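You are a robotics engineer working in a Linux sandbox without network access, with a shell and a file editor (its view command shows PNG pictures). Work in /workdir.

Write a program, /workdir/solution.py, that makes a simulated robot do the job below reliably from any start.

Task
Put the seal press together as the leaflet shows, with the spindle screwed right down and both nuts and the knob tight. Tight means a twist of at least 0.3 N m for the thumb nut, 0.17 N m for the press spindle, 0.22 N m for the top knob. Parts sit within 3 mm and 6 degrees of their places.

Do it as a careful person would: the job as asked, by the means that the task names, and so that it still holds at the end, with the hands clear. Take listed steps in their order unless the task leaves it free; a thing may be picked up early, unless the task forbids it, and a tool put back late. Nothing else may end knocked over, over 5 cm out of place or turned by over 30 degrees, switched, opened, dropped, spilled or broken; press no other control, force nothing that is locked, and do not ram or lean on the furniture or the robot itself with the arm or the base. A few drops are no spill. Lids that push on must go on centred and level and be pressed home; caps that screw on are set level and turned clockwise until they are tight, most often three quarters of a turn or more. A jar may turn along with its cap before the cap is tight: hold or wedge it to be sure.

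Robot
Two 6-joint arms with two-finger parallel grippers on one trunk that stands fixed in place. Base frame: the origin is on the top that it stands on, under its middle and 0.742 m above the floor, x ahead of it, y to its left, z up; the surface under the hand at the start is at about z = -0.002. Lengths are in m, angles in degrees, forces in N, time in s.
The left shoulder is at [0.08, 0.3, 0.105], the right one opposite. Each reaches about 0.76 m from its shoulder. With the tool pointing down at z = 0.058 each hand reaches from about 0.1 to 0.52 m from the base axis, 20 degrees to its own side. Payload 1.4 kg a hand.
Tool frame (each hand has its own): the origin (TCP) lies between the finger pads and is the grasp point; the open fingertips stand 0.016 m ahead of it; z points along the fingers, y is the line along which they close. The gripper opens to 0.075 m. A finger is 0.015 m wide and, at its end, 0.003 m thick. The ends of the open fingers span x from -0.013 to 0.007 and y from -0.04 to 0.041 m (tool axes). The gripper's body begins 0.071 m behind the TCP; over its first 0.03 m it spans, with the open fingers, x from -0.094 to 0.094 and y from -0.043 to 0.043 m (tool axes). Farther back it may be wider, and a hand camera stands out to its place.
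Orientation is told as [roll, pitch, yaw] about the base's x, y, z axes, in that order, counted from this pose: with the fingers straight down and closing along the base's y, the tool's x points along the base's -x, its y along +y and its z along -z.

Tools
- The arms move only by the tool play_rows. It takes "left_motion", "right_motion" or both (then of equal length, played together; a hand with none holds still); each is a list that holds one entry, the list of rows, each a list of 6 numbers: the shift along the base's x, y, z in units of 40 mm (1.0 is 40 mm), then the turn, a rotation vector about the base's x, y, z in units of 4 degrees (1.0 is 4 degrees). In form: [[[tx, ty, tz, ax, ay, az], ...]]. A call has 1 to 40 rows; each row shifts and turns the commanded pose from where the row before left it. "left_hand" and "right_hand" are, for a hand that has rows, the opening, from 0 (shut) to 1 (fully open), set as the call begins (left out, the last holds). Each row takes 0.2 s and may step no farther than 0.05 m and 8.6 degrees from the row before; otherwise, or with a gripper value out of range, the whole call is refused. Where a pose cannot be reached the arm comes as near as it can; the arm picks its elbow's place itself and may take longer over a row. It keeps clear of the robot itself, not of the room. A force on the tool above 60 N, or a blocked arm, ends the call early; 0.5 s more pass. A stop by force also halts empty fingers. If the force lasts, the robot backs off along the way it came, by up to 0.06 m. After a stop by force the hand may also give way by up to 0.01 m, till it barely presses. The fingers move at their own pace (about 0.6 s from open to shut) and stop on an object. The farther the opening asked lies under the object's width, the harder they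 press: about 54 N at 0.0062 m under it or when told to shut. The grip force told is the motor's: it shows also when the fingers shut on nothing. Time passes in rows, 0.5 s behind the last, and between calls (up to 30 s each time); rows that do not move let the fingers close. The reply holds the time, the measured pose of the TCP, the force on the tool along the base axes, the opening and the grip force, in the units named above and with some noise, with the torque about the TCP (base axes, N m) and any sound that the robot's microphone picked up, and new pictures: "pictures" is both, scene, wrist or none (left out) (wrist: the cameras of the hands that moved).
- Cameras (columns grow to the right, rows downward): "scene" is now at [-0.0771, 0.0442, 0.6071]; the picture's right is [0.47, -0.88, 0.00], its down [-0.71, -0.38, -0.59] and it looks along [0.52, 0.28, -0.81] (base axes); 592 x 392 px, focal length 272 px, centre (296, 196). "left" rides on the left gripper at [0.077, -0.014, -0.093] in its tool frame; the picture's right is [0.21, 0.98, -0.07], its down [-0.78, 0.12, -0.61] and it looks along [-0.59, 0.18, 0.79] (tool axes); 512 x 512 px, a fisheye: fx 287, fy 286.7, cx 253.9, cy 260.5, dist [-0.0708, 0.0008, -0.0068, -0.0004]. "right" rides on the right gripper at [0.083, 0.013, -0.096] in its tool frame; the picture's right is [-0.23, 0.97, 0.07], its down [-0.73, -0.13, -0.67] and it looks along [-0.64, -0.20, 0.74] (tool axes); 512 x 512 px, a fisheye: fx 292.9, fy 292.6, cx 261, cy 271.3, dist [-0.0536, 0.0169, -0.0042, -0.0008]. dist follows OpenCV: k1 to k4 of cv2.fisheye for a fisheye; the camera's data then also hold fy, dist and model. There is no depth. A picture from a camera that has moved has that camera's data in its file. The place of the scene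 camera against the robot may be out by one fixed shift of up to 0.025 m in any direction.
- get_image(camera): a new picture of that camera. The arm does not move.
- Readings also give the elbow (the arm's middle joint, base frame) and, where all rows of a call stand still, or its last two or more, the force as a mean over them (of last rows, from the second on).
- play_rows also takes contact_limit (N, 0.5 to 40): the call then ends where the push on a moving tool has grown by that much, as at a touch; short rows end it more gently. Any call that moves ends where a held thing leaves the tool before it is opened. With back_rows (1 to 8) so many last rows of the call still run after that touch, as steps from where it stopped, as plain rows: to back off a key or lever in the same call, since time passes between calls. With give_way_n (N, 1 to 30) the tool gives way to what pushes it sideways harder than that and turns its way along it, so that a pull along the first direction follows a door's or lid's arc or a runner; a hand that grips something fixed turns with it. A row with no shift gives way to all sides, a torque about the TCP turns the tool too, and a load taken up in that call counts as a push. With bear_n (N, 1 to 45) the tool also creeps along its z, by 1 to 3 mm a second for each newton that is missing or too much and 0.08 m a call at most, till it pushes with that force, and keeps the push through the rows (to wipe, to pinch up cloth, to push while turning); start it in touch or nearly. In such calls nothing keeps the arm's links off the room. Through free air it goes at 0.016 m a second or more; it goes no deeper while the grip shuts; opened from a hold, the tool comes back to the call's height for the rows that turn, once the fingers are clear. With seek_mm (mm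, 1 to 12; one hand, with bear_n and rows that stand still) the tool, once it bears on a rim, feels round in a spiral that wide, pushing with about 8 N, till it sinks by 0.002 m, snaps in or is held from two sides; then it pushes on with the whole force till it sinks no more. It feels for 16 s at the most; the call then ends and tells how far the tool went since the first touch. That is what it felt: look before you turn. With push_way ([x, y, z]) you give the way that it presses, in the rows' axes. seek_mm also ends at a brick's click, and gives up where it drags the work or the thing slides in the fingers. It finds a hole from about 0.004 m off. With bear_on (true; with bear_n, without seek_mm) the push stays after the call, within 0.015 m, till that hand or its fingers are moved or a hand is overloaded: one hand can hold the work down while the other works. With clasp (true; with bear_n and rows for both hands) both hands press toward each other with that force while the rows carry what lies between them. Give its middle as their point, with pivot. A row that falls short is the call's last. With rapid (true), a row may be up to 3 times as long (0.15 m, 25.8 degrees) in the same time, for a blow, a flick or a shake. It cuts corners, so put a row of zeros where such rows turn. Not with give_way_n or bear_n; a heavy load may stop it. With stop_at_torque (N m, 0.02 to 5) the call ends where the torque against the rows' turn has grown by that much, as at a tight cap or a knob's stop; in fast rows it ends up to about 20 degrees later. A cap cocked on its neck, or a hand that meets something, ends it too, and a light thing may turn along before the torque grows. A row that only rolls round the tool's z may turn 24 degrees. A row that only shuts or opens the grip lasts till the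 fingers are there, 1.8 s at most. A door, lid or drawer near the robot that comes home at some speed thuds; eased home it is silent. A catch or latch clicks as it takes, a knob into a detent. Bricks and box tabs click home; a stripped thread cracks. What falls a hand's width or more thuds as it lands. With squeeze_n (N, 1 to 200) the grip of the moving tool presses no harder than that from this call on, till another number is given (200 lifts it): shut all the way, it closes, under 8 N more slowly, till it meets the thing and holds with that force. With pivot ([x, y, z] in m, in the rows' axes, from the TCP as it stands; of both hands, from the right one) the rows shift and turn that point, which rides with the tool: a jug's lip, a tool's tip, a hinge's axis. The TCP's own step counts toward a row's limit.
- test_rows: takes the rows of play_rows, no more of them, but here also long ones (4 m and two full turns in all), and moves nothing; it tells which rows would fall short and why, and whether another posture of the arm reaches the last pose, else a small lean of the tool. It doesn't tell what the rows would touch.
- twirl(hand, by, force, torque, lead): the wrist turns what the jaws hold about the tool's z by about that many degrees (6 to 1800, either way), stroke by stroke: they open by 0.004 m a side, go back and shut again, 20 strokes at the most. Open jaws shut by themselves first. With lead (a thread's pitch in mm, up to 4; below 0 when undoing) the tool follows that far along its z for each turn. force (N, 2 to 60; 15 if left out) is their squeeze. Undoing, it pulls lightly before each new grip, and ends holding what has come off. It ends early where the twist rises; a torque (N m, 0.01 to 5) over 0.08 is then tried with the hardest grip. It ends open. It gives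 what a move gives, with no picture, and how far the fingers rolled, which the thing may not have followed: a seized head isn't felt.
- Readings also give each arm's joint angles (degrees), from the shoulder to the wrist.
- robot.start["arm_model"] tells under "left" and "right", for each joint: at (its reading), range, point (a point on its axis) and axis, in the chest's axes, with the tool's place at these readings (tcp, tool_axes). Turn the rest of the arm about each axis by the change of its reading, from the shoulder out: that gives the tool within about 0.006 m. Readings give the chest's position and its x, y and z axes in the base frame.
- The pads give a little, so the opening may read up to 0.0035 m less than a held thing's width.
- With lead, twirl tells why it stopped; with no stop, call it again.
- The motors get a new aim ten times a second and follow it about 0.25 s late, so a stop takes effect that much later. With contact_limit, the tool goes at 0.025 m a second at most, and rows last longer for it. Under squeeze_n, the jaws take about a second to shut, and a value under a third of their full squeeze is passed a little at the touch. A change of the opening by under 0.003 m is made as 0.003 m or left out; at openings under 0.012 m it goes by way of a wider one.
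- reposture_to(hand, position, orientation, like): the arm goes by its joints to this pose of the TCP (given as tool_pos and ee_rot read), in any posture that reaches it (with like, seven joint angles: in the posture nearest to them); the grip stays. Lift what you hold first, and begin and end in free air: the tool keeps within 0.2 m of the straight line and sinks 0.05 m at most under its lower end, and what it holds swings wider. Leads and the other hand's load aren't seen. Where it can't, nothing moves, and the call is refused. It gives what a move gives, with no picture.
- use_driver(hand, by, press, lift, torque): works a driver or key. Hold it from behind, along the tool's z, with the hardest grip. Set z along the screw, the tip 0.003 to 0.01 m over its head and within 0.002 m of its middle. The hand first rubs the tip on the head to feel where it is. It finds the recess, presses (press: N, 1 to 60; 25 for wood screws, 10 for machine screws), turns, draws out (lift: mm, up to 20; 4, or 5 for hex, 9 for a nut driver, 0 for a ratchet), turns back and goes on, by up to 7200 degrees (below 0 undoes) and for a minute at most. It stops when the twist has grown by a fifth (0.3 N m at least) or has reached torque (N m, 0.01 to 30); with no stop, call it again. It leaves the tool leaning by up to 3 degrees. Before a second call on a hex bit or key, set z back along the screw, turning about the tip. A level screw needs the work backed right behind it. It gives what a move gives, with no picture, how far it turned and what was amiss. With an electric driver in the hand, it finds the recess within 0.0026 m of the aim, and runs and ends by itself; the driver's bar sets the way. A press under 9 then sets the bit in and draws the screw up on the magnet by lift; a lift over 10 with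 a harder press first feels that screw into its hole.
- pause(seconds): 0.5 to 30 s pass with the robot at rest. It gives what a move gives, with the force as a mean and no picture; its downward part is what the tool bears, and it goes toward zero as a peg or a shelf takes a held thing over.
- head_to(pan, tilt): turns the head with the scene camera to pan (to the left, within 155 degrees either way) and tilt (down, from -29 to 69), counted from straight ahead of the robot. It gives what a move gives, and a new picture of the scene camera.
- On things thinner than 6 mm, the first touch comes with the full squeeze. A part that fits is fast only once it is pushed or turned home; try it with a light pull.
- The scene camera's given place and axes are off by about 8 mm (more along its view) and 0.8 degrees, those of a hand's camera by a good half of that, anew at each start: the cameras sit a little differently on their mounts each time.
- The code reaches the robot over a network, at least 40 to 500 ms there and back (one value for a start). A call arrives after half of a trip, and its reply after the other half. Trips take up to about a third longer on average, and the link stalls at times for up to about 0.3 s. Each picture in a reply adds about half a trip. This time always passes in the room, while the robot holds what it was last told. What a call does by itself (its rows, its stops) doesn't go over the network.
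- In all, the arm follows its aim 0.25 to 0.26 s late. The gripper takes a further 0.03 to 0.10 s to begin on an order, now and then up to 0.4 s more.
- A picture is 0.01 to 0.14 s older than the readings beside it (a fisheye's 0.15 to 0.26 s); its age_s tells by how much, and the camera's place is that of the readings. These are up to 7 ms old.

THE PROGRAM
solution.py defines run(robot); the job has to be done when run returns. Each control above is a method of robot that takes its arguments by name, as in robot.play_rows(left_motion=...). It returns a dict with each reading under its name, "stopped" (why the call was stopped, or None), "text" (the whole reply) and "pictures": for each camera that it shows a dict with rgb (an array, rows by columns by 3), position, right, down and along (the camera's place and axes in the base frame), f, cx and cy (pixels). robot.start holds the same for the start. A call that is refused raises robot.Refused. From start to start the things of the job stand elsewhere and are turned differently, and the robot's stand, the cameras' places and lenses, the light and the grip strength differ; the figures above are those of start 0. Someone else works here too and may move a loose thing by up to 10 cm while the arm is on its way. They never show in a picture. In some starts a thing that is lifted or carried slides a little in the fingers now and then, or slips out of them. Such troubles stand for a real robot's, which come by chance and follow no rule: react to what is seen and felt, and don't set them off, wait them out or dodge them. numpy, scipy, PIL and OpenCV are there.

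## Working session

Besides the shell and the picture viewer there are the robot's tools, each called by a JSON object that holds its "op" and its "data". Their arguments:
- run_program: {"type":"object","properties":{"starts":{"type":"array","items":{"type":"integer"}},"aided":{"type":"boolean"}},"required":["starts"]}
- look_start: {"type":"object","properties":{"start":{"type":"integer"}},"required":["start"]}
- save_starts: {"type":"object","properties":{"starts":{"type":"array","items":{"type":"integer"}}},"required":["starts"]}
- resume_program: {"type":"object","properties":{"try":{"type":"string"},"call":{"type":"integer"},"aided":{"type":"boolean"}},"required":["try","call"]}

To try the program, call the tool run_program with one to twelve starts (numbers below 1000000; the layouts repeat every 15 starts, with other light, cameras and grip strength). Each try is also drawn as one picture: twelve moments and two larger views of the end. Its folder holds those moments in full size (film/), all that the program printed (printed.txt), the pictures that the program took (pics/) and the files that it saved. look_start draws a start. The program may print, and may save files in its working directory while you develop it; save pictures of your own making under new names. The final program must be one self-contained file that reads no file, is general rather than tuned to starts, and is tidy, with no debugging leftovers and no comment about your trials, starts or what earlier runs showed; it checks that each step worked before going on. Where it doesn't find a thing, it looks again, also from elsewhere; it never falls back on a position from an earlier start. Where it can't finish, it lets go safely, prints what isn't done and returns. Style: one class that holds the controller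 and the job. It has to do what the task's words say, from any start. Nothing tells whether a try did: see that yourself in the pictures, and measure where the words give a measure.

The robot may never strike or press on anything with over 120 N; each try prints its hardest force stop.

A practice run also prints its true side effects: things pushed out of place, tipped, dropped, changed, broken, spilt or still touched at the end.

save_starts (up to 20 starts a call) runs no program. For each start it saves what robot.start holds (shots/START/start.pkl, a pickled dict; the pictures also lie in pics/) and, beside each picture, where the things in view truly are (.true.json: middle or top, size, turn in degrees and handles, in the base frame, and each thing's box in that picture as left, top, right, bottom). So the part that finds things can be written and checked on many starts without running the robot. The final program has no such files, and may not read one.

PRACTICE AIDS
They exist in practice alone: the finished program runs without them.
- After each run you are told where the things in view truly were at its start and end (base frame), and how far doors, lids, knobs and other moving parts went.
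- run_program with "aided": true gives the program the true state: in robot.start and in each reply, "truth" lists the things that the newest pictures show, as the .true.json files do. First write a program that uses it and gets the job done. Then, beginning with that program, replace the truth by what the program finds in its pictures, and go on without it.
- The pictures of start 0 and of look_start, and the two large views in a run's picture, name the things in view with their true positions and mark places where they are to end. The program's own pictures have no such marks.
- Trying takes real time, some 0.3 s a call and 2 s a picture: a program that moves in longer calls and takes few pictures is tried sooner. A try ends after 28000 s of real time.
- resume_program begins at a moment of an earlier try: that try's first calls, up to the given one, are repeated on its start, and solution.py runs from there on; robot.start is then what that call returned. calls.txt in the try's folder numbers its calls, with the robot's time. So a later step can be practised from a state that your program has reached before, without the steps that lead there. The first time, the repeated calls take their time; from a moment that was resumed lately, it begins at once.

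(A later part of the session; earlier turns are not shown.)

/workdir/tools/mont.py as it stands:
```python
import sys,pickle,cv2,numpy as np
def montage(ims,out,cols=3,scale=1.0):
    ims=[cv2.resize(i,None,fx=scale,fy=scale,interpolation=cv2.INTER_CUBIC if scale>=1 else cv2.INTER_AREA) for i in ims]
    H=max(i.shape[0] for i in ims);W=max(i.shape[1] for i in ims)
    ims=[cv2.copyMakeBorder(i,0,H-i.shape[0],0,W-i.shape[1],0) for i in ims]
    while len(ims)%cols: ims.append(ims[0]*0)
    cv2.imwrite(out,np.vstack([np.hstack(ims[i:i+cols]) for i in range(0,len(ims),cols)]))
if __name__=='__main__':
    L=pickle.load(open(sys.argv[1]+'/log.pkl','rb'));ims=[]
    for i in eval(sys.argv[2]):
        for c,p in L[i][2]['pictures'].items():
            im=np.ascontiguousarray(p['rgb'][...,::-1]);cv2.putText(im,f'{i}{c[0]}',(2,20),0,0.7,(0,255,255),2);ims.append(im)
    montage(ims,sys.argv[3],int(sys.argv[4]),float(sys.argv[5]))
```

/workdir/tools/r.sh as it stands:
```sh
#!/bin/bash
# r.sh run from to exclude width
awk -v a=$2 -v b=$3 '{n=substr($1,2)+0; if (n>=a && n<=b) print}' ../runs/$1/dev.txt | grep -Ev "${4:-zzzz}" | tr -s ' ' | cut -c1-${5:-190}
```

View /workdir/tmp/a.png

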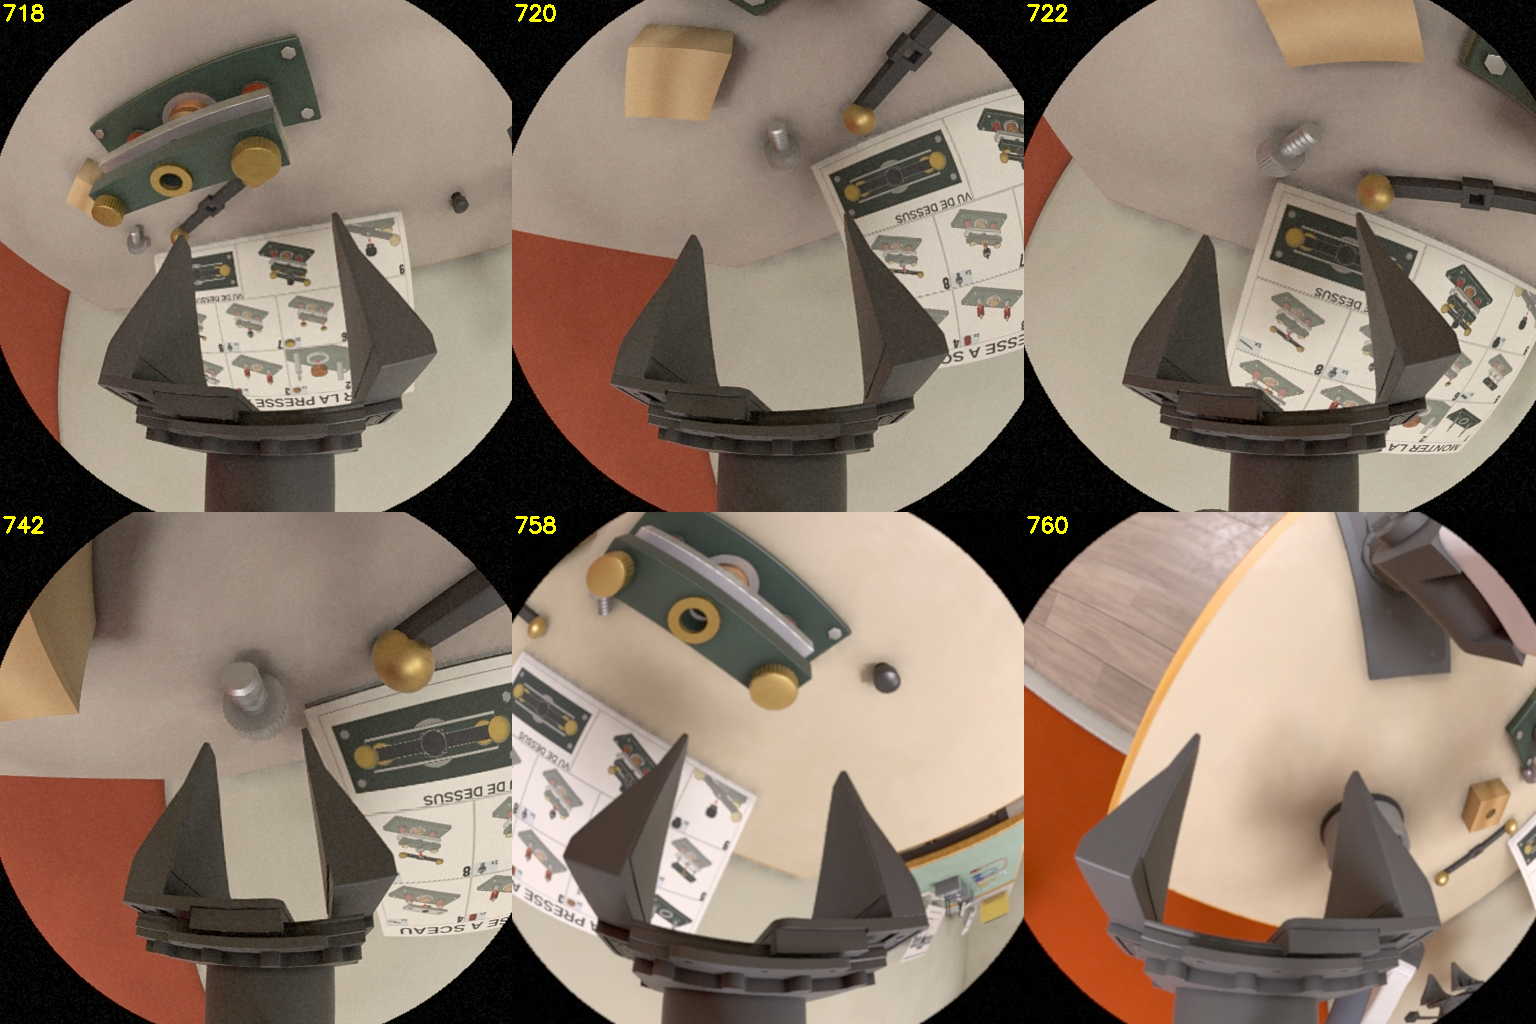

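{"op": "run_program", "data": {"starts": [116,119,121,128,129,130,131,132,133,134,135,136], "aided": true}}

```text
start 116: the program ran to its end; ended at 1746 s after 1082 calls; force stops 0; side effects: none; picture: runs/046_start116/film.png
truly, at the start (base frame, m): counter die middle [0.524, -0.326, 0.009], turned 15.0 degrees; spring sleeve middle [0.133, -0.016, 0.017], turned 29.0 degrees; spring sleeve middle [0.669, -0.254, 0.017], turned 30.0 degrees; die plate middle [0.308, 0.097, 0.017], turned 152.0 degrees; press bridge middle [0.115, -0.135, 0.011], turned 148.0 degrees; fly arm middle [0.468, -0.057, 0.014], turned 168.0 degrees; thumb nut middle [0.192, 0.053, 0.008], turned 45.0 degrees; thumb nut middle [0.571, -0.267, 0.008], turned -21.0 degrees; press spindle middle [0.596, -0.141, 0.016], turned 15.0 degrees; top knob middle [0.246, 0.244, 0.014], turned -96.0 degrees; spindle block middle [0.494, -0.224, 0.018], turned -17.0 degrees; leaflet middle [0.553, 0.114, 0.134], turned -42.0 degrees
truly, at the end (base frame, m): counter die middle [0.339, -0.133, 0.026], turned 47.0 degrees; spring sleeve middle [0.387, -0.176, 0.04], turned -30.0 degrees; spring sleeve middle [0.288, -0.091, 0.04], turned 37.0 degrees; die plate middle [0.338, -0.134, 0.061], turned -41.0 degrees; press bridge middle [0.338, -0.133, 0.099], turned -41.0 degrees; fly arm middle [0.338, -0.133, 0.146], turned -165.0 degrees; thumb nut middle [0.387, -0.175, 0.114], turned 8.0 degrees; thumb nut middle [0.289, -0.091, 0.114], turned 8.0 degrees; press spindle middle [0.338, -0.133, 0.115], turned 104.0 degrees; top knob middle [0.338, -0.133, 0.157], turned -16.0 degrees; spindle block middle [0.494, -0.224, 0.018], turned -17.0 degrees
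The seal press is put together.

start 119: the program ran to its end; ended at 1472 s after 979 calls; force stops 0; side effects: none; picture: runs/046_start119/film.png
truly, at the start (base frame, m): counter die middle [0.171, 0.14, 0.003], turned -99.0 degrees; spring sleeve middle [0.386, -0.004, 0.011], turned 90.0 degrees; spring sleeve middle [0.069, -0.088, 0.011], turned -91.0 degrees; die plate middle [0.555, 0.245, 0.011], turned -116.0 degrees; press bridge middle [0.404, 0.475, 0.005], turned 44.0 degrees; fly arm middle [0.221, -0.136, 0.007], turned -145.0 degrees; thumb nut middle [0.475, 0.094, 0.002], turned -92.0 degrees; thumb nut middle [0.07, 0.127, 0.002], turned -120.0 degrees; press spindle middle [0.283, 0.035, 0.01], turned -59.0 degrees; top knob middle [0.412, 0.295, 0.008], turned -52.0 degrees; leaflet middle [0.543, -0.081, 0.134], turned -139.0 degrees; spindle block middle [0.185, 0.001, 0.011], turned -92.0 degrees
truly, at the end (base frame, m): counter die middle [0.311, 0.151, 0.019], turned -116.0 degrees; spring sleeve middle [0.265, 0.111, 0.033], turned 39.0 degrees; die plate middle [0.311, 0.151, 0.053], turned 41.0 degrees; press bridge middle [0.311, 0.151, 0.089], turned 42.0 degrees; fly arm middle [0.311, 0.151, 0.134], turned -44.0 degrees; thumb nut middle [0.264, 0.111, 0.104], turned 123.0 degrees; thumb nut middle [0.358, 0.193, 0.104], turned 135.0 degrees; press spindle middle [0.311, 0.151, 0.105], turned -132.0 degrees; top knob middle [0.311, 0.151, 0.145], turned 133.0 degrees; spindle block middle [0.185, 0.001, 0.011], turned -92.0 degrees
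Trouble: the die is not where it was.
The seal press is put together.

start 121: the program ran to its end; ended at 1706 s after 1018 calls; force stops 0; side effects: none; picture: runs/046_start121/film.png
truly, at the start (base frame, m): counter die middle [0.079, 0.157, 0.009], turned 40.0 degrees; spring sleeve middle [0.565, -0.179, 0.017], turned 21.0 degrees; spring sleeve middle [0.189, -0.006, 0.017], turned 43.0 degrees; die plate middle [0.686, -0.294, 0.017], turned 41.0 degrees; press bridge middle [0.246, 0.065, 0.011], turned -41.0 degrees; fly arm middle [0.318, -0.29, 0.013], turned -78.0 degrees; thumb nut middle [0.469, -0.275, 0.008], turned -36.0 degrees; thumb nut middle [0.516, -0.345, 0.008], turned -39.0 degrees; press spindle middle [0.518, -0.103, 0.016], turned -153.0 degrees; top knob middle [0.198, -0.162, 0.014], turned -78.0 degrees; spindle block middle [0.556, -0.268, 0.018], turned -26.0 degrees; leaflet middle [0.59, 0.079, 0.141], turned -45.0 degrees
truly, at the end (base frame, m): counter die middle [0.387, -0.164, 0.026], turned -26.0 degrees; spring sleeve middle [0.433, -0.21, 0.041], turned 26.0 degrees; spring sleeve middle [0.338, -0.119, 0.041], turned 110.0 degrees; die plate middle [0.386, -0.164, 0.062], turned -43.0 degrees; press bridge middle [0.385, -0.164, 0.1], turned 137.0 degrees; fly arm middle [0.385, -0.164, 0.149], turned 13.0 degrees; thumb nut middle [0.434, -0.209, 0.116], turned -95.0 degrees; thumb nut middle [0.338, -0.119, 0.116], turned -37.0 degrees; press spindle middle [0.385, -0.164, 0.117], turned 103.0 degrees; top knob middle [0.385, -0.164, 0.16], turned 170.0 degrees; spindle block middle [0.556, -0.268, 0.018], turned -26.0 degrees
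The seal press is put together.

start 128: the program ran to its end; ended at 1299 s after 767 calls; force stops 0; side effects: none; picture: runs/046_start128/film.png
truly, at the start (base frame, m): counter die middle [0.62, -0.306, -0.001], turned 92.0 degrees; spring sleeve middle [0.172, -0.124, 0.007], turned -172.0 degrees; spring sleeve middle [0.237, 0.183, 0.007], turned -78.0 degrees; die plate middle [0.255, 0.071, 0.007], turned 94.0 degrees; press bridge middle [0.412, -0.039, 0.001], turned 21.0 degrees; fly arm middle [0.64, -0.176, 0.003], turned 127.0 degrees; thumb nut middle [0.36, -0.267, -0.002], turned 170.0 degrees; thumb nut middle [0.333, -0.333, -0.002], turned 118.0 degrees; press spindle middle [0.487, -0.093, 0.027], turned 66.0 degrees; top knob middle [0.252, -0.24, 0.004], turned 144.0 degrees; spindle block middle [0.487, -0.093, 0.007], turned -25.0 degrees; leaflet middle [0.581, 0.097, 0.123], turned -42.0 degrees
truly, at the end (base frame, m): counter die middle [0.315, -0.12, 0.014], turned 126.0 degrees; spring sleeve middle [0.357, -0.161, 0.027], turned 127.0 degrees; spring sleeve middle [0.274, -0.081, 0.027], turned -97.0 degrees; die plate middle [0.315, -0.12, 0.045], turned -45.0 degrees; press bridge middle [0.315, -0.121, 0.079], turned -45.0 degrees; fly arm middle [0.316, -0.121, 0.121], turned 159.0 degrees; thumb nut middle [0.356, -0.161, 0.093], turned 131.0 degrees; thumb nut middle [0.274, -0.08, 0.093], turned 97.0 degrees; press spindle middle [0.315, -0.121, 0.093], turned 158.0 degrees; top knob middle [0.315, -0.121, 0.131], turned 80.0 degrees
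The seal press is put together.

start 129: the program ran to its end; ended at 1336 s after 757 calls; force stops 0; side effects: none; picture: runs/046_start129/film.png
truly, at the start (base frame, m): counter die middle [0.137, 0.217, 0.001], turned -115.0 degrees; spring sleeve middle [0.322, 0.116, 0.009], turned -2.0 degrees; spring sleeve middle [0.178, -0.019, 0.009], turned 123.0 degrees; die plate middle [0.363, 0.521, 0.009], turned -5.0 degrees; press bridge middle [0.672, 0.302, 0.003], turned 101.0 degrees; fly arm middle [0.181, 0.356, 0.006], turned -49.0 degrees; thumb nut middle [0.297, 0.418, 0.0], turned 141.0 degrees; thumb nut middle [0.128, 0.07, 0.0], turned -145.0 degrees; press spindle middle [0.395, 0.113, 0.008], turned 157.0 degrees; top knob middle [0.439, 0.325, 0.006], turned 68.0 degrees; leaflet middle [0.537, 0.022, 0.115], turned -137.0 degrees; spindle block middle [0.209, 0.074, 0.01], turned -145.0 degrees
truly, at the end (base frame, m): counter die middle [0.332, 0.231, 0.017], turned -143.0 degrees; spring sleeve middle [0.287, 0.188, 0.032], turned -17.0 degrees; die plate middle [0.332, 0.231, 0.052], turned 44.0 degrees; press bridge middle [0.332, 0.231, 0.088], turned -136.0 degrees; fly arm middle [0.333, 0.231, 0.135], turned -59.0 degrees; thumb nut middle [0.286, 0.188, 0.104], turned 24.0 degrees; thumb nut middle [0.378, 0.274, 0.104], turned -118.0 degrees; press spindle middle [0.332, 0.231, 0.105], turned -59.0 degrees; top knob middle [0.332, 0.231, 0.145], turned 153.0 degrees; spindle block middle [0.209, 0.074, 0.01], turned -145.0 degrees
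The seal press is put together.

start 130: the program ran to its end; ended at 1532 s after 764 calls; force stops 0; side effects: none; picture: runs/046_start130/film.png
truly, at the start (base frame, m): counter die middle [0.096, 0.003, 0.005], turned -123.0 degrees; spring sleeve middle [0.167, 0.353, 0.013], turned -7.0 degrees; spring sleeve middle [0.654, 0.269, 0.013], turned 40.0 degrees; die plate middle [0.517, 0.397, 0.013], turned 158.0 degrees; press bridge middle [0.4, 0.494, 0.007], turned -173.0 degrees; fly arm middle [0.205, -0.097, 0.009], turned 61.0 degrees; thumb nut middle [0.17, 0.127, 0.004], turned 145.0 degrees; thumb nut middle [0.091, 0.115, 0.004], turned -99.0 degrees; press spindle middle [0.316, 0.027, 0.034], turned -170.0 degrees; top knob middle [0.255, 0.252, 0.01], turned 85.0 degrees; spindle block middle [0.316, 0.027, 0.013], turned -156.0 degrees; leaflet middle [0.596, 0.014, 0.139], turned -135.0 degrees
truly, at the end (base frame, m): counter die middle [0.317, 0.211, 0.021], turned -105.0 degrees; spring sleeve middle [0.273, 0.167, 0.035], turned -118.0 degrees; die plate middle [0.316, 0.21, 0.055], turned -135.0 degrees; press bridge middle [0.317, 0.21, 0.091], turned -135.0 degrees; fly arm middle [0.317, 0.21, 0.136], turned 154.0 degrees; thumb nut middle [0.273, 0.167, 0.106], turned -89.0 degrees; thumb nut middle [0.361, 0.254, 0.106], turned 69.0 degrees; press spindle middle [0.317, 0.21, 0.106], turned 65.0 degrees; top knob middle [0.317, 0.21, 0.147], turned -175.0 degrees; spindle block middle [0.318, 0.024, 0.013], turned -156.0 degrees
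The seal press is put together.

start 131: the program ran to its end; ended at 1936 s after 1176 calls; force stops 0; side effects: none; picture: runs/046_start131/film.png
truly, at the start (base frame, m): counter die middle [0.524, -0.326, 0.009], turned 15.0 degrees; spring sleeve middle [0.133, -0.016, 0.017], turned 29.0 degrees; spring sleeve middle [0.669, -0.254, 0.017], turned 30.0 degrees; die plate middle [0.308, 0.097, 0.017], turned 152.0 degrees; press bridge middle [0.115, -0.135, 0.011], turned 148.0 degrees; fly arm middle [0.468, -0.057, 0.014], turned 168.0 degrees; thumb nut middle [0.192, 0.053, 0.008], turned 45.0 degrees; thumb nut middle [0.571, -0.267, 0.008], turned -21.0 degrees; press spindle middle [0.596, -0.141, 0.016], turned 15.0 degrees; top knob middle [0.246, 0.244, 0.014], turned -96.0 degrees; spindle block middle [0.494, -0.224, 0.018], turned -17.0 degrees; leaflet middle [0.553, 0.114, 0.134], turned -42.0 degrees
truly, at the end (base frame, m): counter die middle [0.338, -0.132, 0.026], turned 50.0 degrees; spring sleeve middle [0.388, -0.175, 0.04], turned -14.0 degrees; spring sleeve middle [0.288, -0.092, 0.04], turned 30.0 degrees; die plate middle [0.338, -0.132, 0.061], turned -41.0 degrees; press bridge middle [0.338, -0.133, 0.099], turned -41.0 degrees; fly arm middle [0.338, -0.133, 0.146], turned -139.0 degrees; thumb nut middle [0.387, -0.175, 0.114], turned -10.0 degrees; thumb nut middle [0.289, -0.091, 0.114], turned 7.0 degrees; press spindle middle [0.338, -0.133, 0.115], turned 129.0 degrees; top knob middle [0.338, -0.133, 0.157], turned -18.0 degrees; spindle block middle [0.494, -0.224, 0.018], turned -17.0 degrees
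Trouble: the sleeve is not where it was.
The seal press is put together.

start 132: the program ran to its end; ended at 1566 s after 960 calls; force stops 0; side effects: none; picture: runs/046_start132/film.png
truly, at the start (base frame, m): counter die middle [0.521, -0.504, 0.005], turned 30.0 degrees; spring sleeve middle [0.174, 0.084, 0.013], turned -28.0 degrees; die plate middle [0.448, -0.115, 0.013], turned -54.0 degrees; press bridge middle [0.165, -0.096, 0.007], turned -152.0 degrees; fly arm middle [0.738, -0.32, 0.01], turned -104.0 degrees; thumb nut middle [0.258, -0.364, 0.004], turned 70.0 degrees; thumb nut middle [0.07, 0.048, 0.004], turned -2.0 degrees; press spindle middle [0.51, -0.4, 0.011], turned -83.0 degrees; top knob middle [0.256, 0.004, 0.01], turned 149.0 degrees; spindle block middle [0.533, -0.35, 0.014], turned -73.0 degrees; leaflet middle [0.587, -0.007, 0.133], turned -54.0 degrees
truly, at the end (base frame, m): counter die middle [0.354, -0.21, 0.021], turned 79.0 degrees; spring sleeve middle [0.317, -0.162, 0.035], turned 177.0 degrees; spring sleeve middle [0.393, -0.258, 0.035], turned -105.0 degrees; die plate middle [0.354, -0.21, 0.055], turned -51.0 degrees; press bridge middle [0.355, -0.21, 0.09], turned 129.0 degrees; fly arm middle [0.355, -0.21, 0.135], turned -167.0 degrees; thumb nut middle [0.394, -0.257, 0.105], turned -3.0 degrees; thumb nut middle [0.316, -0.163, 0.105], turned -31.0 degrees; press spindle middle [0.355, -0.21, 0.105], turned 103.0 degrees; top knob middle [0.355, -0.21, 0.145], turned 176.0 degrees; spindle block middle [0.533, -0.35, 0.014], turned -73.0 degrees
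Trouble: the right arm stopped in row 5 (right hand): the held thing left the tool; the commanded pose is now the measured one.
The seal press is put together.

start 133: the program ran to its end; ended at 1342 s after 823 calls; force stops 0; side effects: none; picture: runs/046_start133/film.png
truly, at the start (base frame, m): counter die middle [0.11, 0.085, 0.006], turned -139.0 degrees; spring sleeve middle [0.07, -0.089, 0.014], turned 166.0 degrees; spring sleeve middle [0.486, -0.433, 0.014], turned 65.0 degrees; die plate middle [0.497, -0.27, 0.014], turned -88.0 degrees; press bridge middle [0.316, 0.217, 0.008], turned -145.0 degrees; fly arm middle [0.421, -0.078, 0.011], turned 57.0 degrees; thumb nut middle [0.262, -0.279, 0.005], turned -168.0 degrees; thumb nut middle [0.33, -0.388, 0.005], turned -103.0 degrees; press spindle middle [0.411, -0.215, 0.013], turned 3.0 degrees; top knob middle [0.204, -0.08, 0.011], turned -142.0 degrees; spindle block middle [0.348, -0.308, 0.015], turned 36.0 degrees; leaflet middle [0.654, -0.142, 0.133], turned -85.0 degrees
truly, at the end (base frame, m): counter die middle [0.297, -0.118, 0.022], turned 153.0 degrees; spring sleeve middle [0.303, -0.18, 0.036], turned 128.0 degrees; spring sleeve middle [0.292, -0.056, 0.036], turned 127.0 degrees; die plate middle [0.298, -0.118, 0.056], turned -85.0 degrees; press bridge middle [0.298, -0.118, 0.092], turned -85.0 degrees; fly arm middle [0.298, -0.118, 0.138], turned 83.0 degrees; thumb nut middle [0.303, -0.179, 0.107], turned -31.0 degrees; thumb nut middle [0.292, -0.056, 0.107], turned 78.0 degrees; press spindle middle [0.298, -0.118, 0.108], turned 83.0 degrees; top knob middle [0.298, -0.118, 0.148], turned 46.0 degrees; spindle block middle [0.348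, -0.308, 0.015], turned 36.0 degrees
The seal press is put together.

start 134: the program ran to its end; ended at 2189 s after 1161 calls; force stops 0; side effects: none; picture: runs/046_start134/film.png
truly, at the start (base frame, m): counter die middle [0.171, 0.14, 0.003], turned -99.0 degrees; spring sleeve middle [0.386, -0.004, 0.011], turned 90.0 degrees; spring sleeve middle [0.069, -0.088, 0.011], turned -91.0 degrees; die plate middle [0.555, 0.245, 0.011], turned -116.0 degrees; press bridge middle [0.404, 0.475, 0.005], turned 44.0 degrees; fly arm middle [0.221, -0.136, 0.007], turned -145.0 degrees; thumb nut middle [0.475, 0.094, 0.002], turned -92.0 degrees; thumb nut middle [0.07, 0.127, 0.002], turned -120.0 degrees; press spindle middle [0.282, 0.035, 0.01], turned -57.0 degrees; top knob middle [0.412, 0.295, 0.008], turned -52.0 degrees; leaflet middle [0.543, -0.081, 0.134], turned -139.0 degrees; spindle block middle [0.185, 0.001, 0.011], turned -92.0 degrees
truly, at the end (base frame, m): counter die middle [0.311, 0.152, 0.019], turned -68.0 degrees; spring sleeve middle [0.264, 0.111, 0.033], turned 97.0 degrees; die plate middle [0.31, 0.152, 0.053], turned 41.0 degrees; press bridge middle [0.311, 0.151, 0.089], turned 42.0 degrees; fly arm middle [0.311, 0.152, 0.134], turned -19.0 degrees; thumb nut middle [0.264, 0.111, 0.104], turned 101.0 degrees; thumb nut middle [0.358, 0.193, 0.104], turned 128.0 degrees; press spindle middle [0.311, 0.151, 0.105], turned 161.0 degrees; top knob middle [0.311, 0.151, 0.145], turned 127.0 degrees; spindle block middle [0.185, 0.001, 0.011], turned -92.0 degrees
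Trouble: the fingers met something at the sleeve.
Trouble: the left arm stopped in row 7 (left hand): the held thing left the tool; the commanded pose is now the measured one.
Trouble: the left arm stopped in row 4 (left hand): the held thing left the tool; the commanded pose is now the measured one.
Trouble: the left arm met something.
The seal press is put together.

start 135: the program ran to its end; ended at 1531 s after 779 calls; force stops 0; side effects: none; picture: runs/046_start135/film.png
truly, at the start (base frame, m): counter die middle [0.233, 0.085, 0.006], turned -48.0 degrees; spring sleeve middle [0.654, 0.193, 0.014], turned -17.0 degrees; spring sleeve middle [0.098, -0.004, 0.014], turned 104.0 degrees; die plate middle [0.244, 0.224, 0.014], turned 58.0 degrees; press bridge middle [0.612, 0.515, 0.008], turned 173.0 degrees; fly arm middle [0.314, -0.038, 0.01], turned -122.0 degrees; thumb nut middle [0.473, 0.364, 0.005], turned 141.0 degrees; thumb nut middle [0.06, 0.137, 0.005], turned 29.0 degrees; press spindle middle [0.186, 0.02, 0.034], turned -139.0 degrees; top knob middle [0.415, 0.289, 0.011], turned 62.0 degrees; spindle block middle [0.186, 0.02, 0.014], turned -150.0 degrees; leaflet middle [0.685, 0.015, 0.139], turned -132.0 degrees
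truly, at the end (base frame, m): counter die middle [0.371, 0.166, 0.021], turned -46.0 degrees; spring sleeve middle [0.329, 0.125, 0.034], turned -12.0 degrees; spring sleeve middle [0.412, 0.206, 0.034], turned 178.0 degrees; die plate middle [0.37, 0.165, 0.052], turned 44.0 degrees; press bridge middle [0.371, 0.167, 0.086], turned -136.0 degrees; fly arm middle [0.371, 0.167, 0.128], turned -1.0 degrees; thumb nut middle [0.33, 0.126, 0.1], turned 172.0 degrees; thumb nut middle [0.412, 0.206, 0.1], turned 134.0 degrees; press spindle middle [0.371, 0.167, 0.1], turned -91.0 degrees; top knob middle [0.371, 0.167, 0.138], turned -68.0 degrees; spindle block middle [0.187, 0.018, 0.014], turned -151.0 degrees
The seal press is put together.

start 136: the program ran to its end; ended at 1609 s after 1071 calls; force stops 0; side effects: none; picture: runs/046_start136/film.png
truly, at the start (base frame, m): counter die middle [0.079, 0.157, 0.009], turned 40.0 degrees; spring sleeve middle [0.565, -0.179, 0.017], turned 21.0 degrees; spring sleeve middle [0.189, -0.006, 0.017], turned 43.0 degrees; die plate middle [0.686, -0.294, 0.017], turned 41.0 degrees; press bridge middle [0.246, 0.065, 0.011], turned -41.0 degrees; fly arm middle [0.318, -0.29, 0.013], turned -78.0 degrees; thumb nut middle [0.469, -0.275, 0.008], turned -36.0 degrees; thumb nut middle [0.516, -0.345, 0.008], turned -39.0 degrees; press spindle middle [0.519, -0.103, 0.016], turned -153.0 degrees; top knob middle [0.198, -0.162, 0.014], turned -78.0 degrees; spindle block middle [0.556, -0.268, 0.018], turned -26.0 degrees; leaflet middle [0.59, 0.079, 0.141], turned -45.0 degrees
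truly, at the end (base frame, m): counter die middle [0.386, -0.164, 0.026], turned -24.0 degrees; spring sleeve middle [0.434, -0.209, 0.041], turned 21.0 degrees; spring sleeve middle [0.337, -0.12, 0.041], turned 119.0 degrees; die plate middle [0.387, -0.164, 0.062], turned -43.0 degrees; press bridge middle [0.385, -0.164, 0.1], turned 137.0 degrees; fly arm middle [0.385, -0.164, 0.149], turned 31.0 degrees; thumb nut middle [0.434, -0.209, 0.116], turned -83.0 degrees; thumb nut middle [0.338, -0.119, 0.116], turned -36.0 degrees; press spindle middle [0.385, -0.164, 0.117], turned 121.0 degrees; top knob middle [0.385, -0.164, 0.16], turned -165.0 degrees; spindle block middle [0.556, -0.268, 0.018], turned -26.0 degrees
The seal press is put together.
```

```bash
cd /workdir/tools && python3 - <<'E'
from mont import *
import glob,os
fs=sorted(glob.glob('/workdir/runs/045_start121/pics/*.png'),key=lambda f:int(os.path.basename(f).split('_')[0]))
print([os.path.basename(f)[:-4] for f in fs[:80]])
ims=[]
for f in fs[3:43]:
    im=cv2.imread(f);im=(255*(im/255.)**.7).astype(np.uint8);im=cv2.resize(im,(250,250),interpolation=cv2.INTER_AREA);cv2.putText(im,os.path.basename(f)[:-4],(2,14),0,.5,(0,255,255),2);ims.append(im)
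montage(ims,'/workdir/tmp/a.png',8)
E
grep -h "TROUBLE" ../runs/046_*/dev.txt | cut -c1-220
```

```text
['000_scene', '000_left', '000_right', '003_scene', '006_right', '009_right', '011_right', '014_right', '017_right', '020_right', '024_right', '026_right', '030_right', '034_right', '038_right', '042_right', '046_right', '050_right', '054_right', '157_right', '203_right', '206_right', '258_right', '296_right', '298_right', '304_right', '307_right', '309_right', '311_right', '336_right', '339_right', '356_right', '358_right', '364_right', '395_right', '398_right', '400_right', '407_right', '409_right', '436_right', '438_right', '442_right', '444_right', '450_right', '452_right', '454_right', '456_right', '464_right', '488_right', '516_right', '519_right', '521_right', '523_right', '529_right', '539_right', '561_right', '584_right', '586_right', '588_right', '594_right', '651_right', '653_right', '655_right', '664_right', '666_right', '686_right', '688_right', '691_right', '693_right', '699_right', '703_right', '705_right', '707_right', '725_right', '727_right', '729_right', '733_right', '735_right', '741_right', '743_right']
[18 46s] !!! TROUBLE the die is not where it was @ fit>take>seize>reach_for
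[99 156s] !!! TROUBLE the sleeve is not where it was @ fit>take>seize>reach_for
[74 113s] !!! TROUBLE the right arm stopped in row 5 (right hand): the held thing left the tool; the commanded pose is now the measured one @ fit>set_on>pass_gate>hover>settle>glide
[152 262s] !!! TROUBLE the fingers met something at the sleeve @ fit>take>seize>reach_for
[167 294s] !!! TROUBLE the left arm stopped in row 7 (left hand): the held thing left the tool; the commanded pose is now the measured one @ fit>bring>travel>glide
[725 1339s] !!! TROUBLE the left arm stopped in row 4 (left hand): the held thing left the tool; the commanded pose is now the measured one @ fit>prepare>make_ready>put_down>travel>glide
[1062 1941s] !!! TROUBLE the left arm met something @ fit>set_on>start_thread>hover>settle>glide
```

View /workdir/tmp/a.png

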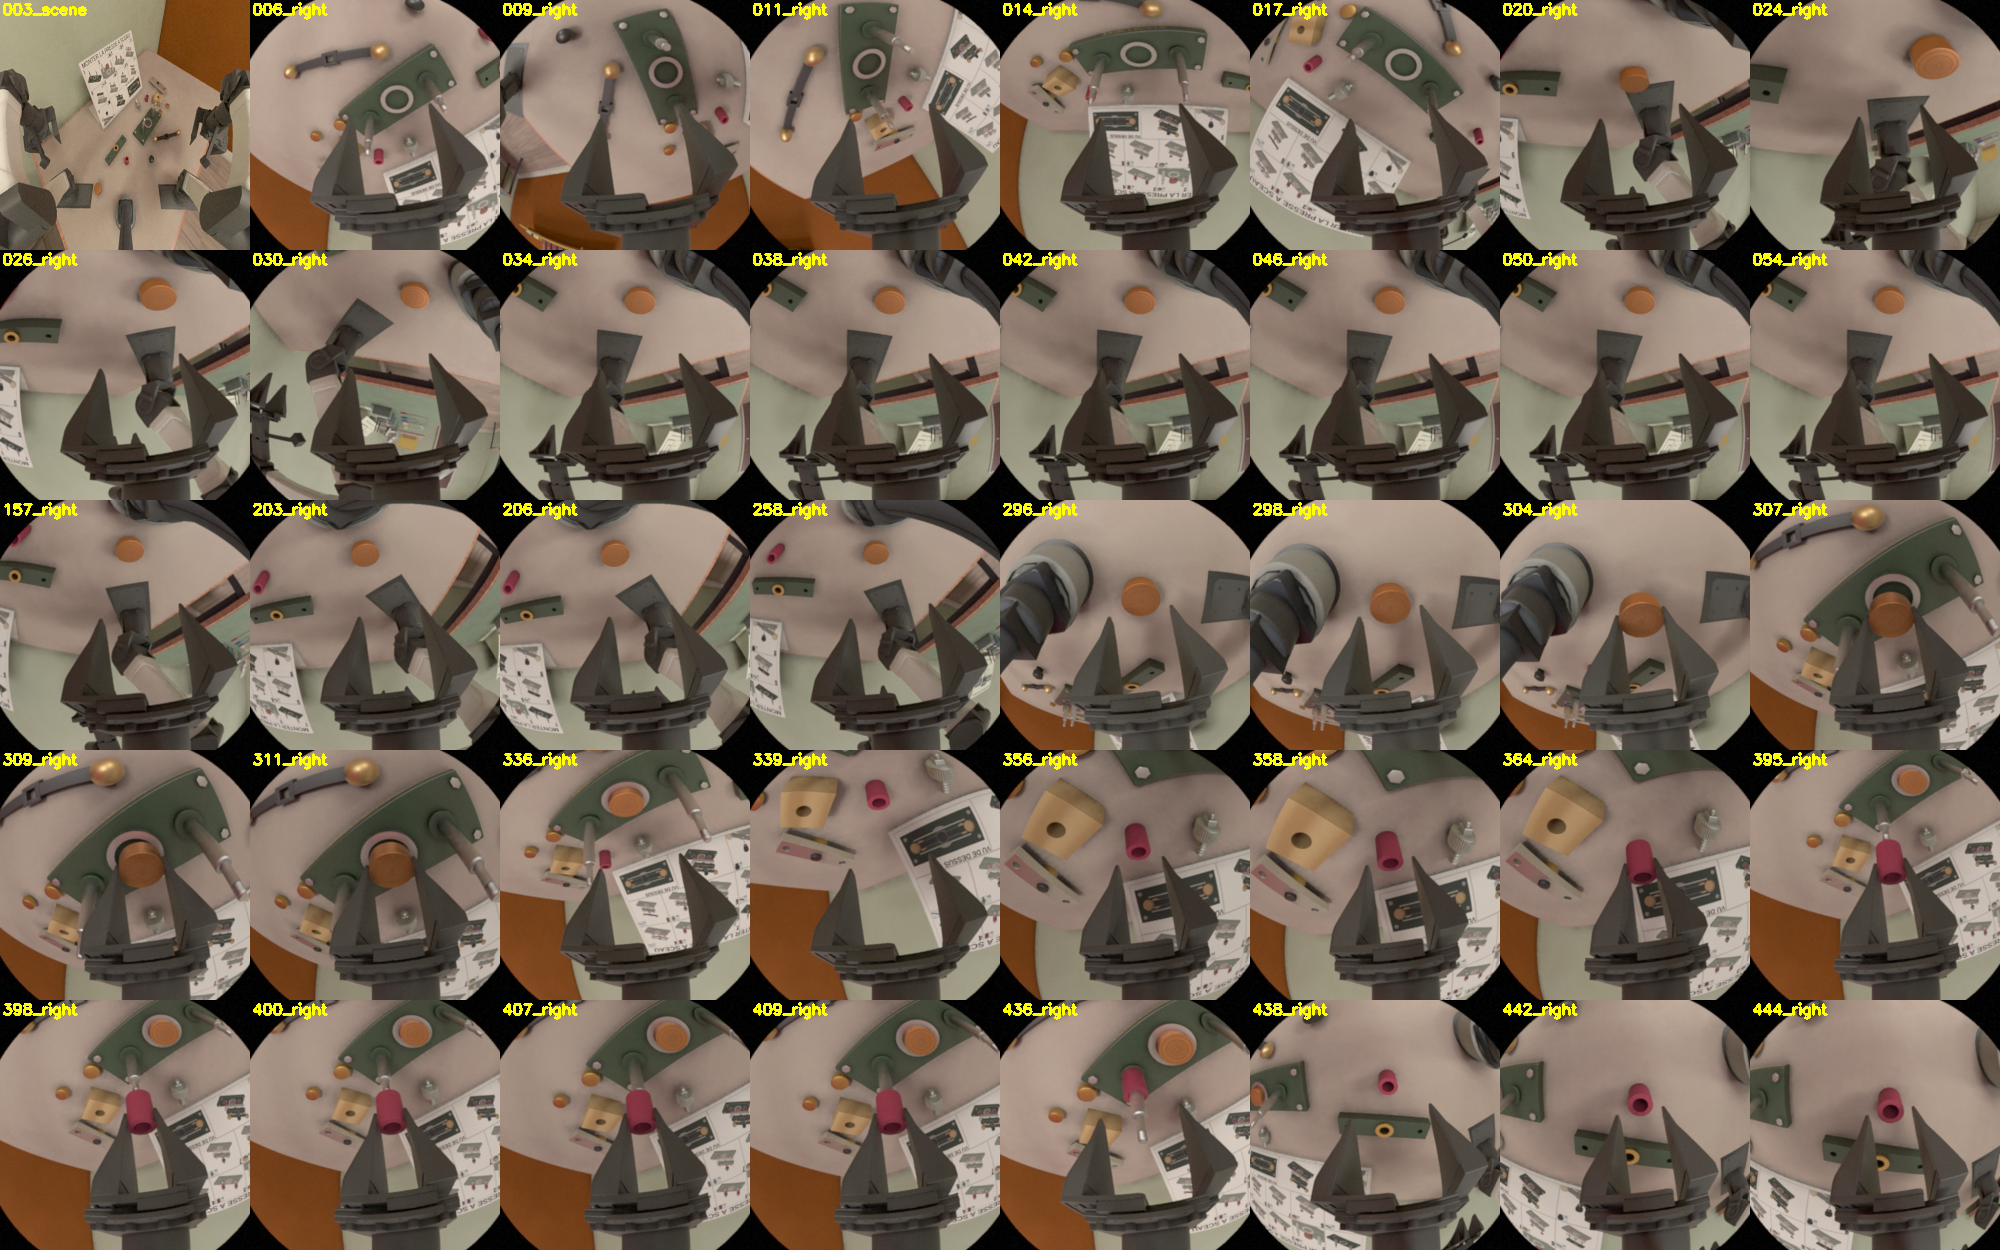

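```bash
cd /workdir/tools && ./r.sh 046_start134 120 168 "see (cand|base|nut|plate|bridge|die|knob|spindle|block|fly)|fingers \[|height_on_seat|not found" 260 | head -40; grep -c "TEXT" ../runs/04[236]_*/dev.txt | grep -v ":0"; grep -h TEXT ../runs/04[236]_*/dev.txt | grep -v "heard" | cut -c1-260 | head -20; ./r.sh 046_start134 1040 1066 "see (cand|base|nut|plate|bridge|die|spindle|block|sleeve)|fingers \[|height_on_seat|not found" 220 | tail -22
```

```text
[122 213s] < push_home None w 24.0 F [1.0 -0.2 6.6] M [-0.04 0.02 0.04] tcp [266.4 107.7 56.1] part [-62. 1.1 23.5] tilt [-0.5 -0.2] yaw -29.6 [0.264 0.111 0.033] yaw 98.0 tilt 1
[122 213s] > let_go left True 0.0300
[124 216s] < let_go None w 35.9 F [-0.7 0.1 -1.4] M [-0.03 0.02 -0.02] tcp [269.6 107.8 84.]
[124 216s] < set_on None w 35.9 F [-0.7 0.1 -1.4] M [-0.03 0.02 -0.02] tcp [269.6 107.8 84.] [0.264 0.111 0.033] yaw 97.0 tilt 0
[126 219s] see sleeve OK sc 0.94 sh 1.00 len 208 d 0.18 chi 0 [0. -0.1 -0.3 -0.5 -0.4 -1.2] err [1. -1.7 1.6] true [0.264 0.111 0.033] yaw 97.0 tilt 0
[126 219s] === MARK sleeve cpu 29 wall 273
[126 219s] k 1.0029 table [-3.42] base [311.33 150.88 -4.12] 41.94
[126 219s] left off [0.12 -0.27 -0.19 4.8 1.4 -1.33] shift [18.92 -2.64 -1.31] give [0.06 0.13 0.37 1.4] play [-0.06 -0. -0.04 -0.02 0.02 0.06] mount [0.48 0.7 3.13 0.23 -0.31 -0.61]
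[126 219s] > make_ready sleeve 62
[126 219s] > locate sleeve
[128 226s] FOUND sleeve True face 0 sc 0.99 col 0.62 len 236 chi 3 [71. -93. 23.] err [1.8 -4.9 4.2] true [0.069 -0.088 0.011] yaw -91.0 tilt 0
[128 226s] < locate None w 74.8 F [-0.5 5.3 -2.3] M [0.0 -0.04 -0.01] tcp [70.4 -97.6 111.5] [0.069 -0.088 0.011] yaw -91.0 tilt 0
[128 226s] < make_ready [0. 0. 33.1] w 74.8 F [-0.5 5.3 -2.3] M [0.0 -0.04 -0.01] tcp [70.4 -97.6 111.5] [0.069 -0.088 0.011] yaw -91.0 tilt 0
[128 226s] > take left sleeve [0. 0. 33.1]
[128 226s] > seize left sleeve [0. 0. 33.1]
[129 234s] TEXT ['left hand out of reach approached as far as the arm can: row 15 (row 15: the arm would meet the other arm; short by 0.044 m and 5.0 degrees)']
[130 235s] TEXT ['left hand out of reach approached as far as the arm can: row 1 (row 1: the arm would meet the other arm; short by 0.007 m and 1.0 degrees)']
[131 237s] TEXT ['left hand out of reach approached as far as the arm can: row 3 (row 3: the arm would meet the other arm; short by 0.004 m and 1.0 degrees)']
[132 238s] see sleeve OK sc 0.96 sh 1.00 len 157 d 0.28 chi 0 [1.1 -0.9 2.3 -0.2 0.1 0.1] err [2. -5.3 4.3] true [0.069 -0.088 0.011] yaw -91.0 tilt 0
[133 240s] TEXT ['left hand out of reach approached as far as the arm can: row 4 (row 4: the arm would meet the other arm; short by 0.004 m and 1.0 degrees)']
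[134 241s] see sleeve OK sc 0.96 sh 1.00 len 156 d 0.29 chi 0 [0. 0.5 2.3 -0.1 0.1 0.] err [1.6 -5.2 4.4] true [0.069 -0.088 0.011] yaw -91.0 tilt 0
[135 242s] TEXT ['left hand out of reach approached as far as the arm can: row 1 (row 1: the arm would meet the other arm; short by 0.004 m and 1.0 degrees)']
[136 244s] see sleeve OK sc 0.96 sh 1.00 len 156 d 0.29 chi 0 [0.7 0.2 2.2 -0.1 0. 0.] err [1.6 -5.2 4.5] true [0.069 -0.088 0.011] yaw -91.0 tilt 0
[137 245s] TEXT ['left hand out of reach approached as far as the arm can: row 2 (row 2: the arm would meet the other arm; short by 0.005 m and 0.0 degrees)']
[138 246s] TEXT ['left hand out of reach approached as far as the arm can: row 1 (row 1: the arm would meet the other arm; short by 0.005 m and 1.0 degrees)']
[139 247s] TEXT ['left hand out of reach approached as far as the arm can: row 1 (row 1: the arm would meet the other arm; short by 0.007 m and 1.0 degrees)']
[140 249s] TEXT ['left hand out of reach approached as far as the arm can: row 1 (row 1: the arm would meet the other arm; short by 0.005 m and 1.0 degrees)']
[141 250s] TEXT ['left hand out of reach approached as far as the arm can: row 1 (row 1: the arm would meet the other arm; short by 0.005 m and 1.0 degrees)']
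[142 251s] TEXT ['left hand out of reach approached as far as the arm can: row 1 (row 1: the arm would meet the other arm; short by 0.006 m and 1.0 degrees)']
[143 252s] TEXT ['left hand out of reach approached as far as the arm can: row 1 (row 1: the arm would meet the other arm; short by 0.006 m and 1.0 degrees)']
[144 253s] TEXT ['left hand out of reach approached as far as the arm can: row 1 (row 1: the arm would meet the other arm; short by 0.006 m and 1.0 degrees)']
[145 254s] TEXT ['left hand out of reach approached as far as the arm can: row 1 (row 1: the arm would meet the other arm; short by 0.006 m and 1.0 degrees)']
[146 255s] TEXT ['left hand out of reach approached as far as the arm can: row 1 (row 1: the arm would meet the other arm; short by 0.006 m and 1.0 degrees)']
[147 257s] TEXT ['left hand out of reach approached as far as the arm can: row 1 (row 1: the arm would meet the other arm; short by 0.006 m and 1.0 degrees)']
[148 258s] TEXT ['left hand out of reach approached as far as the arm can: row 1 (row 1: the arm would meet the other arm; short by 0.006 m and 1.0 degrees)']
[149 259s] TEXT ['left hand out of reach approached as far as the arm can: row 1 (row 1: the arm would meet the other arm; short by 0.005 m and 1.0 degrees)']
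[150 260s] TEXT ['left hand out of reach approached as far as the arm can: row 1 (row 1: the arm would meet the other arm; short by 0.006 m and 1.0 degrees)']
[151 261s] TEXT ['left hand out of reach approached as far as the arm can: row 1 (row 1: the arm would meet the other arm; short by 0.006 m and 1.0 degrees)']
[152 262s] !!! TROUBLE the fingers met something at the sleeve @ fit>take>seize>reach_for
[152 262s] === MARK recovered cpu 34 wall 311
../runs/042_start101/dev.txt:2
../runs/042_start89/dev.txt:28
../runs/042_start93/dev.txt:1
../runs/042_start97/dev.txt:1
../runs/043_start102/dev.txt:1
../runs/043_start104/dev.txt:1
../runs/043_start106/dev.txt:1
../runs/043_start113/dev.txt:3
../runs/046_start116/dev.txt:4
../runs/046_start119/dev.txt:1
../runs/046_start131/dev.txt:1
../runs/046_start132/dev.txt:1
../runs/046_start134/dev.txt:24
[614 1145s]   TEXT ["right hand out of reach approached as far as the arm can: row 1 (row 1: the arm can't take that pose from this posture; short by 0.0 m and 5.0 degrees)"]
[1060 2000s]   TEXT ["right hand out of reach approached as far as the arm can: row 1 (row 1: the arm can't take that pose from this posture; short by 0.0 m and 5.0 degrees)"]
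[133 191s]   TEXT ['left hand out of reach approached as far as the arm can: row 11 (row 11: the arm would meet the other arm; short by 0.026 m and 3.0 degrees)']
[134 193s]   TEXT ['left hand out of reach approached as far as the arm can: row 5 (row 5: the arm would meet the other arm; short by 0.011 m and 1.0 degrees)']
[135 194s]   TEXT ['left hand out of reach approached as far as the arm can: row 1 (row 1: the arm would meet the other arm; short by 0.003 m and 1.0 degrees)']
[137 196s]   TEXT ['left hand out of reach approached as far as the arm can: row 1 (row 1: the arm would meet the other arm; short by 0.004 m and 1.0 degrees)']
[139 198s]   TEXT ['left hand out of reach approached as far as the arm can: row 1 (row 1: the arm would meet the other arm; short by 0.004 m and 1.0 degrees)']
[141 199s]   TEXT ['left hand out of reach approached as far as the arm can: row 2 (row 2: the arm would meet the other arm; short by 0.005 m and 0.0 degrees)']
[142 200s]   TEXT ['left hand out of reach approached as far as the arm can: row 1 (row 1: the arm would meet the other arm; short by 0.006 m and 1.0 degrees)']
[143 201s]   TEXT ['left hand out of reach approached as far as the arm can: row 1 (row 1: the arm would meet the other arm; short by 0.006 m and 1.0 degrees)']
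[144 202s]   TEXT ['left hand out of reach approached as far as the arm can: row 1 (row 1: the arm would meet the other arm; short by 0.006 m and 1.0 degrees)']
[145 203s]   TEXT ['left hand out of reach approached as far as the arm can: row 1 (row 1: the arm would meet the other arm; short by 0.006 m and 1.0 degrees)']
[146 204s]   TEXT ['left hand out of reach approached as far as the arm can: row 1 (row 1: the arm would meet the other arm; short by 0.006 m and 1.0 degrees)']
[147 204s]   TEXT ['left hand out of reach approached as far as the arm can: row 1 (row 1: the arm would meet the other arm; short by 0.006 m and 1.0 degrees)']
[148 205s]   TEXT ['left hand out of reach approached as far as the arm can: row 1 (row 1: the arm would meet the other arm; short by 0.006 m and 1.0 degrees)']
[149 206s]   TEXT ['left hand out of reach approached as far as the arm can: row 1 (row 1: the arm would meet the other arm; short by 0.006 m and 1.0 degrees)']
[150 207s]   TEXT ['left hand out of reach approached as far as the arm can: row 1 (row 1: the arm would meet the other arm; short by 0.006 m and 1.0 degrees)']
[151 208s]   TEXT ['left hand out of reach approached as far as the arm can: row 1 (row 1: the arm would meet the other arm; short by 0.005 m and 1.0 degrees)']
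[152 209s]   TEXT ['left hand out of reach approached as far as the arm can: row 1 (row 1: the arm would meet the other arm; short by 0.006 m and 1.0 degrees)']
[153 209s]   TEXT ['left hand out of reach approached as far as the arm can: row 1 (row 1: the arm would meet the other arm; short by 0.006 m and 1.0 degrees)']
[1041 1901s] see knob held OK sc 0.94 sh 0.52 len 61 d 0.14 chi 0 [-0. -0. 0. 0. 0. 0.] err [-0.8 -2.2 3.5] true [0.311 0.151 0.153] yaw -23.0 tilt 0
[1041 1901s] see fly arm OK sc 0.85 sh 0.88 len 623 d 0.16 chi 2 [-0.3 0.1 -0.1 -1.1 -0.3 0.] err [-0.8 -2.1 2.9] true [0.311 0.152 0.134] yaw -19.0 tilt 0
[1043 1905s] see knob held OK sc 0.93 sh 0.52 len 61 d 0.14 chi 0 [-0.1 -0. 0. 0. 0. 0.] err [-1.1 -2.5 3.2] true [0.311 0.151 0.154] yaw -23.0 tilt 0
[1043 1905s] see fly arm OK sc 0.84 sh 0.88 len 620 d 0.16 chi 1 [-0.1 0. -0.1 -0.6 -0.2 0.] err [-0.8 -2.2 2.8] true [0.311 0.152 0.134] yaw -19.0 tilt 0
[1045 1909s] < hover None w 27.0 F [2.6 -1.0 2.5] M [0.0 0.08 -0.04] tcp [311. 148.7 169.6] part [-1.3 -0.6 147.3] tilt [0. -0.4] yaw -16.0 [0.31 0.15 0.152] yaw -23.0 tilt 10
[1048 1918s] > is_fast left
[1055 1926s] < is_fast False w 27.0 F [-2.0 1.3 -3.5] M [0.01 -0.06 0.05] tcp [309.7 148.7 176.] part [0.2 -0.4 153.7] tilt [0.1 0.1] yaw 168.9 [0.311 0.151 0.157] yaw 161.0 tilt 6
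[1056 1930s] > hover left [0.1 -0.3 146.5] 0.0007 2
[1058 1933s] see knob held no sc 0.15 sh 0.54 len 70 d 0.14 chi -1 [0.3 -0.2 0.4 -0. -0. 0.] err [-0. -1.5 6.3] true [0.311 0.15 0.152] yaw -23.0 tilt 6
[1058 1933s] see knob held no sc 0.78 sh 0.57 len 80 d 0.13 chi -1 [-8.4 0.1 4.8 -0.5 -1.2 -0.] err [-0. -1.5 6.3] true [0.311 0.15 0.152] yaw -23.0 tilt 6
[1058 1933s] see knob held OK sc 0.96 sh 0.59 len 69 d 0.13 chi 2 [-8.5 -0.2 6.7 -0.2 -8.2 0.] err [-7.6 -5.1 10.7] true [0.311 0.15 0.152] yaw -23.0 tilt 6
[1058 1933s] see fly arm OK sc 0.88 sh 0.90 len 630 d 0.16 chi 4 [-0. 0.3 -0.5 -0.5 -0.2 0.1] err [-0.8 -2.3 2.7] true [0.311 0.152 0.134] yaw -19.0 tilt 0
[1060 1937s] see knob held no sc 0.33 sh 0.57 len 69 d 0.13 chi -1 [-0.1 -0.3 -0.5 -0.1 -0.1 0.] err [-7.4 -2.6 9.6] true [0.311 0.151 0.152] yaw -24.0 tilt 0
[1060 1937s] see knob held OK sc 0.86 sh 0.56 len 74 d 0.13 chi 6 [-6.3 -0.2 5.8 -0.9 -0.3 0.] err [-9.8 -2.8 11.6] true [0.311 0.151 0.152] yaw -24.0 tilt 0
[1060 1937s] see fly arm OK sc 0.83 sh 0.88 len 612 d 0.16 chi 1 [-0.1 -0. -0. -0.4 -0.1 -0.1] err [-0.8 -2.2 2.7] true [0.311 0.152 0.134] yaw -19.0 tilt 0
[1062 1941s] !!! TROUBLE the left arm met something @ fit>set_on>start_thread>hover>settle>glide
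[1065 1945s] > put_down left [385.3 324.5 -2.7]
[1066 1949s] > hover left [172.6 80.4 9.7] 0.0050 0
```

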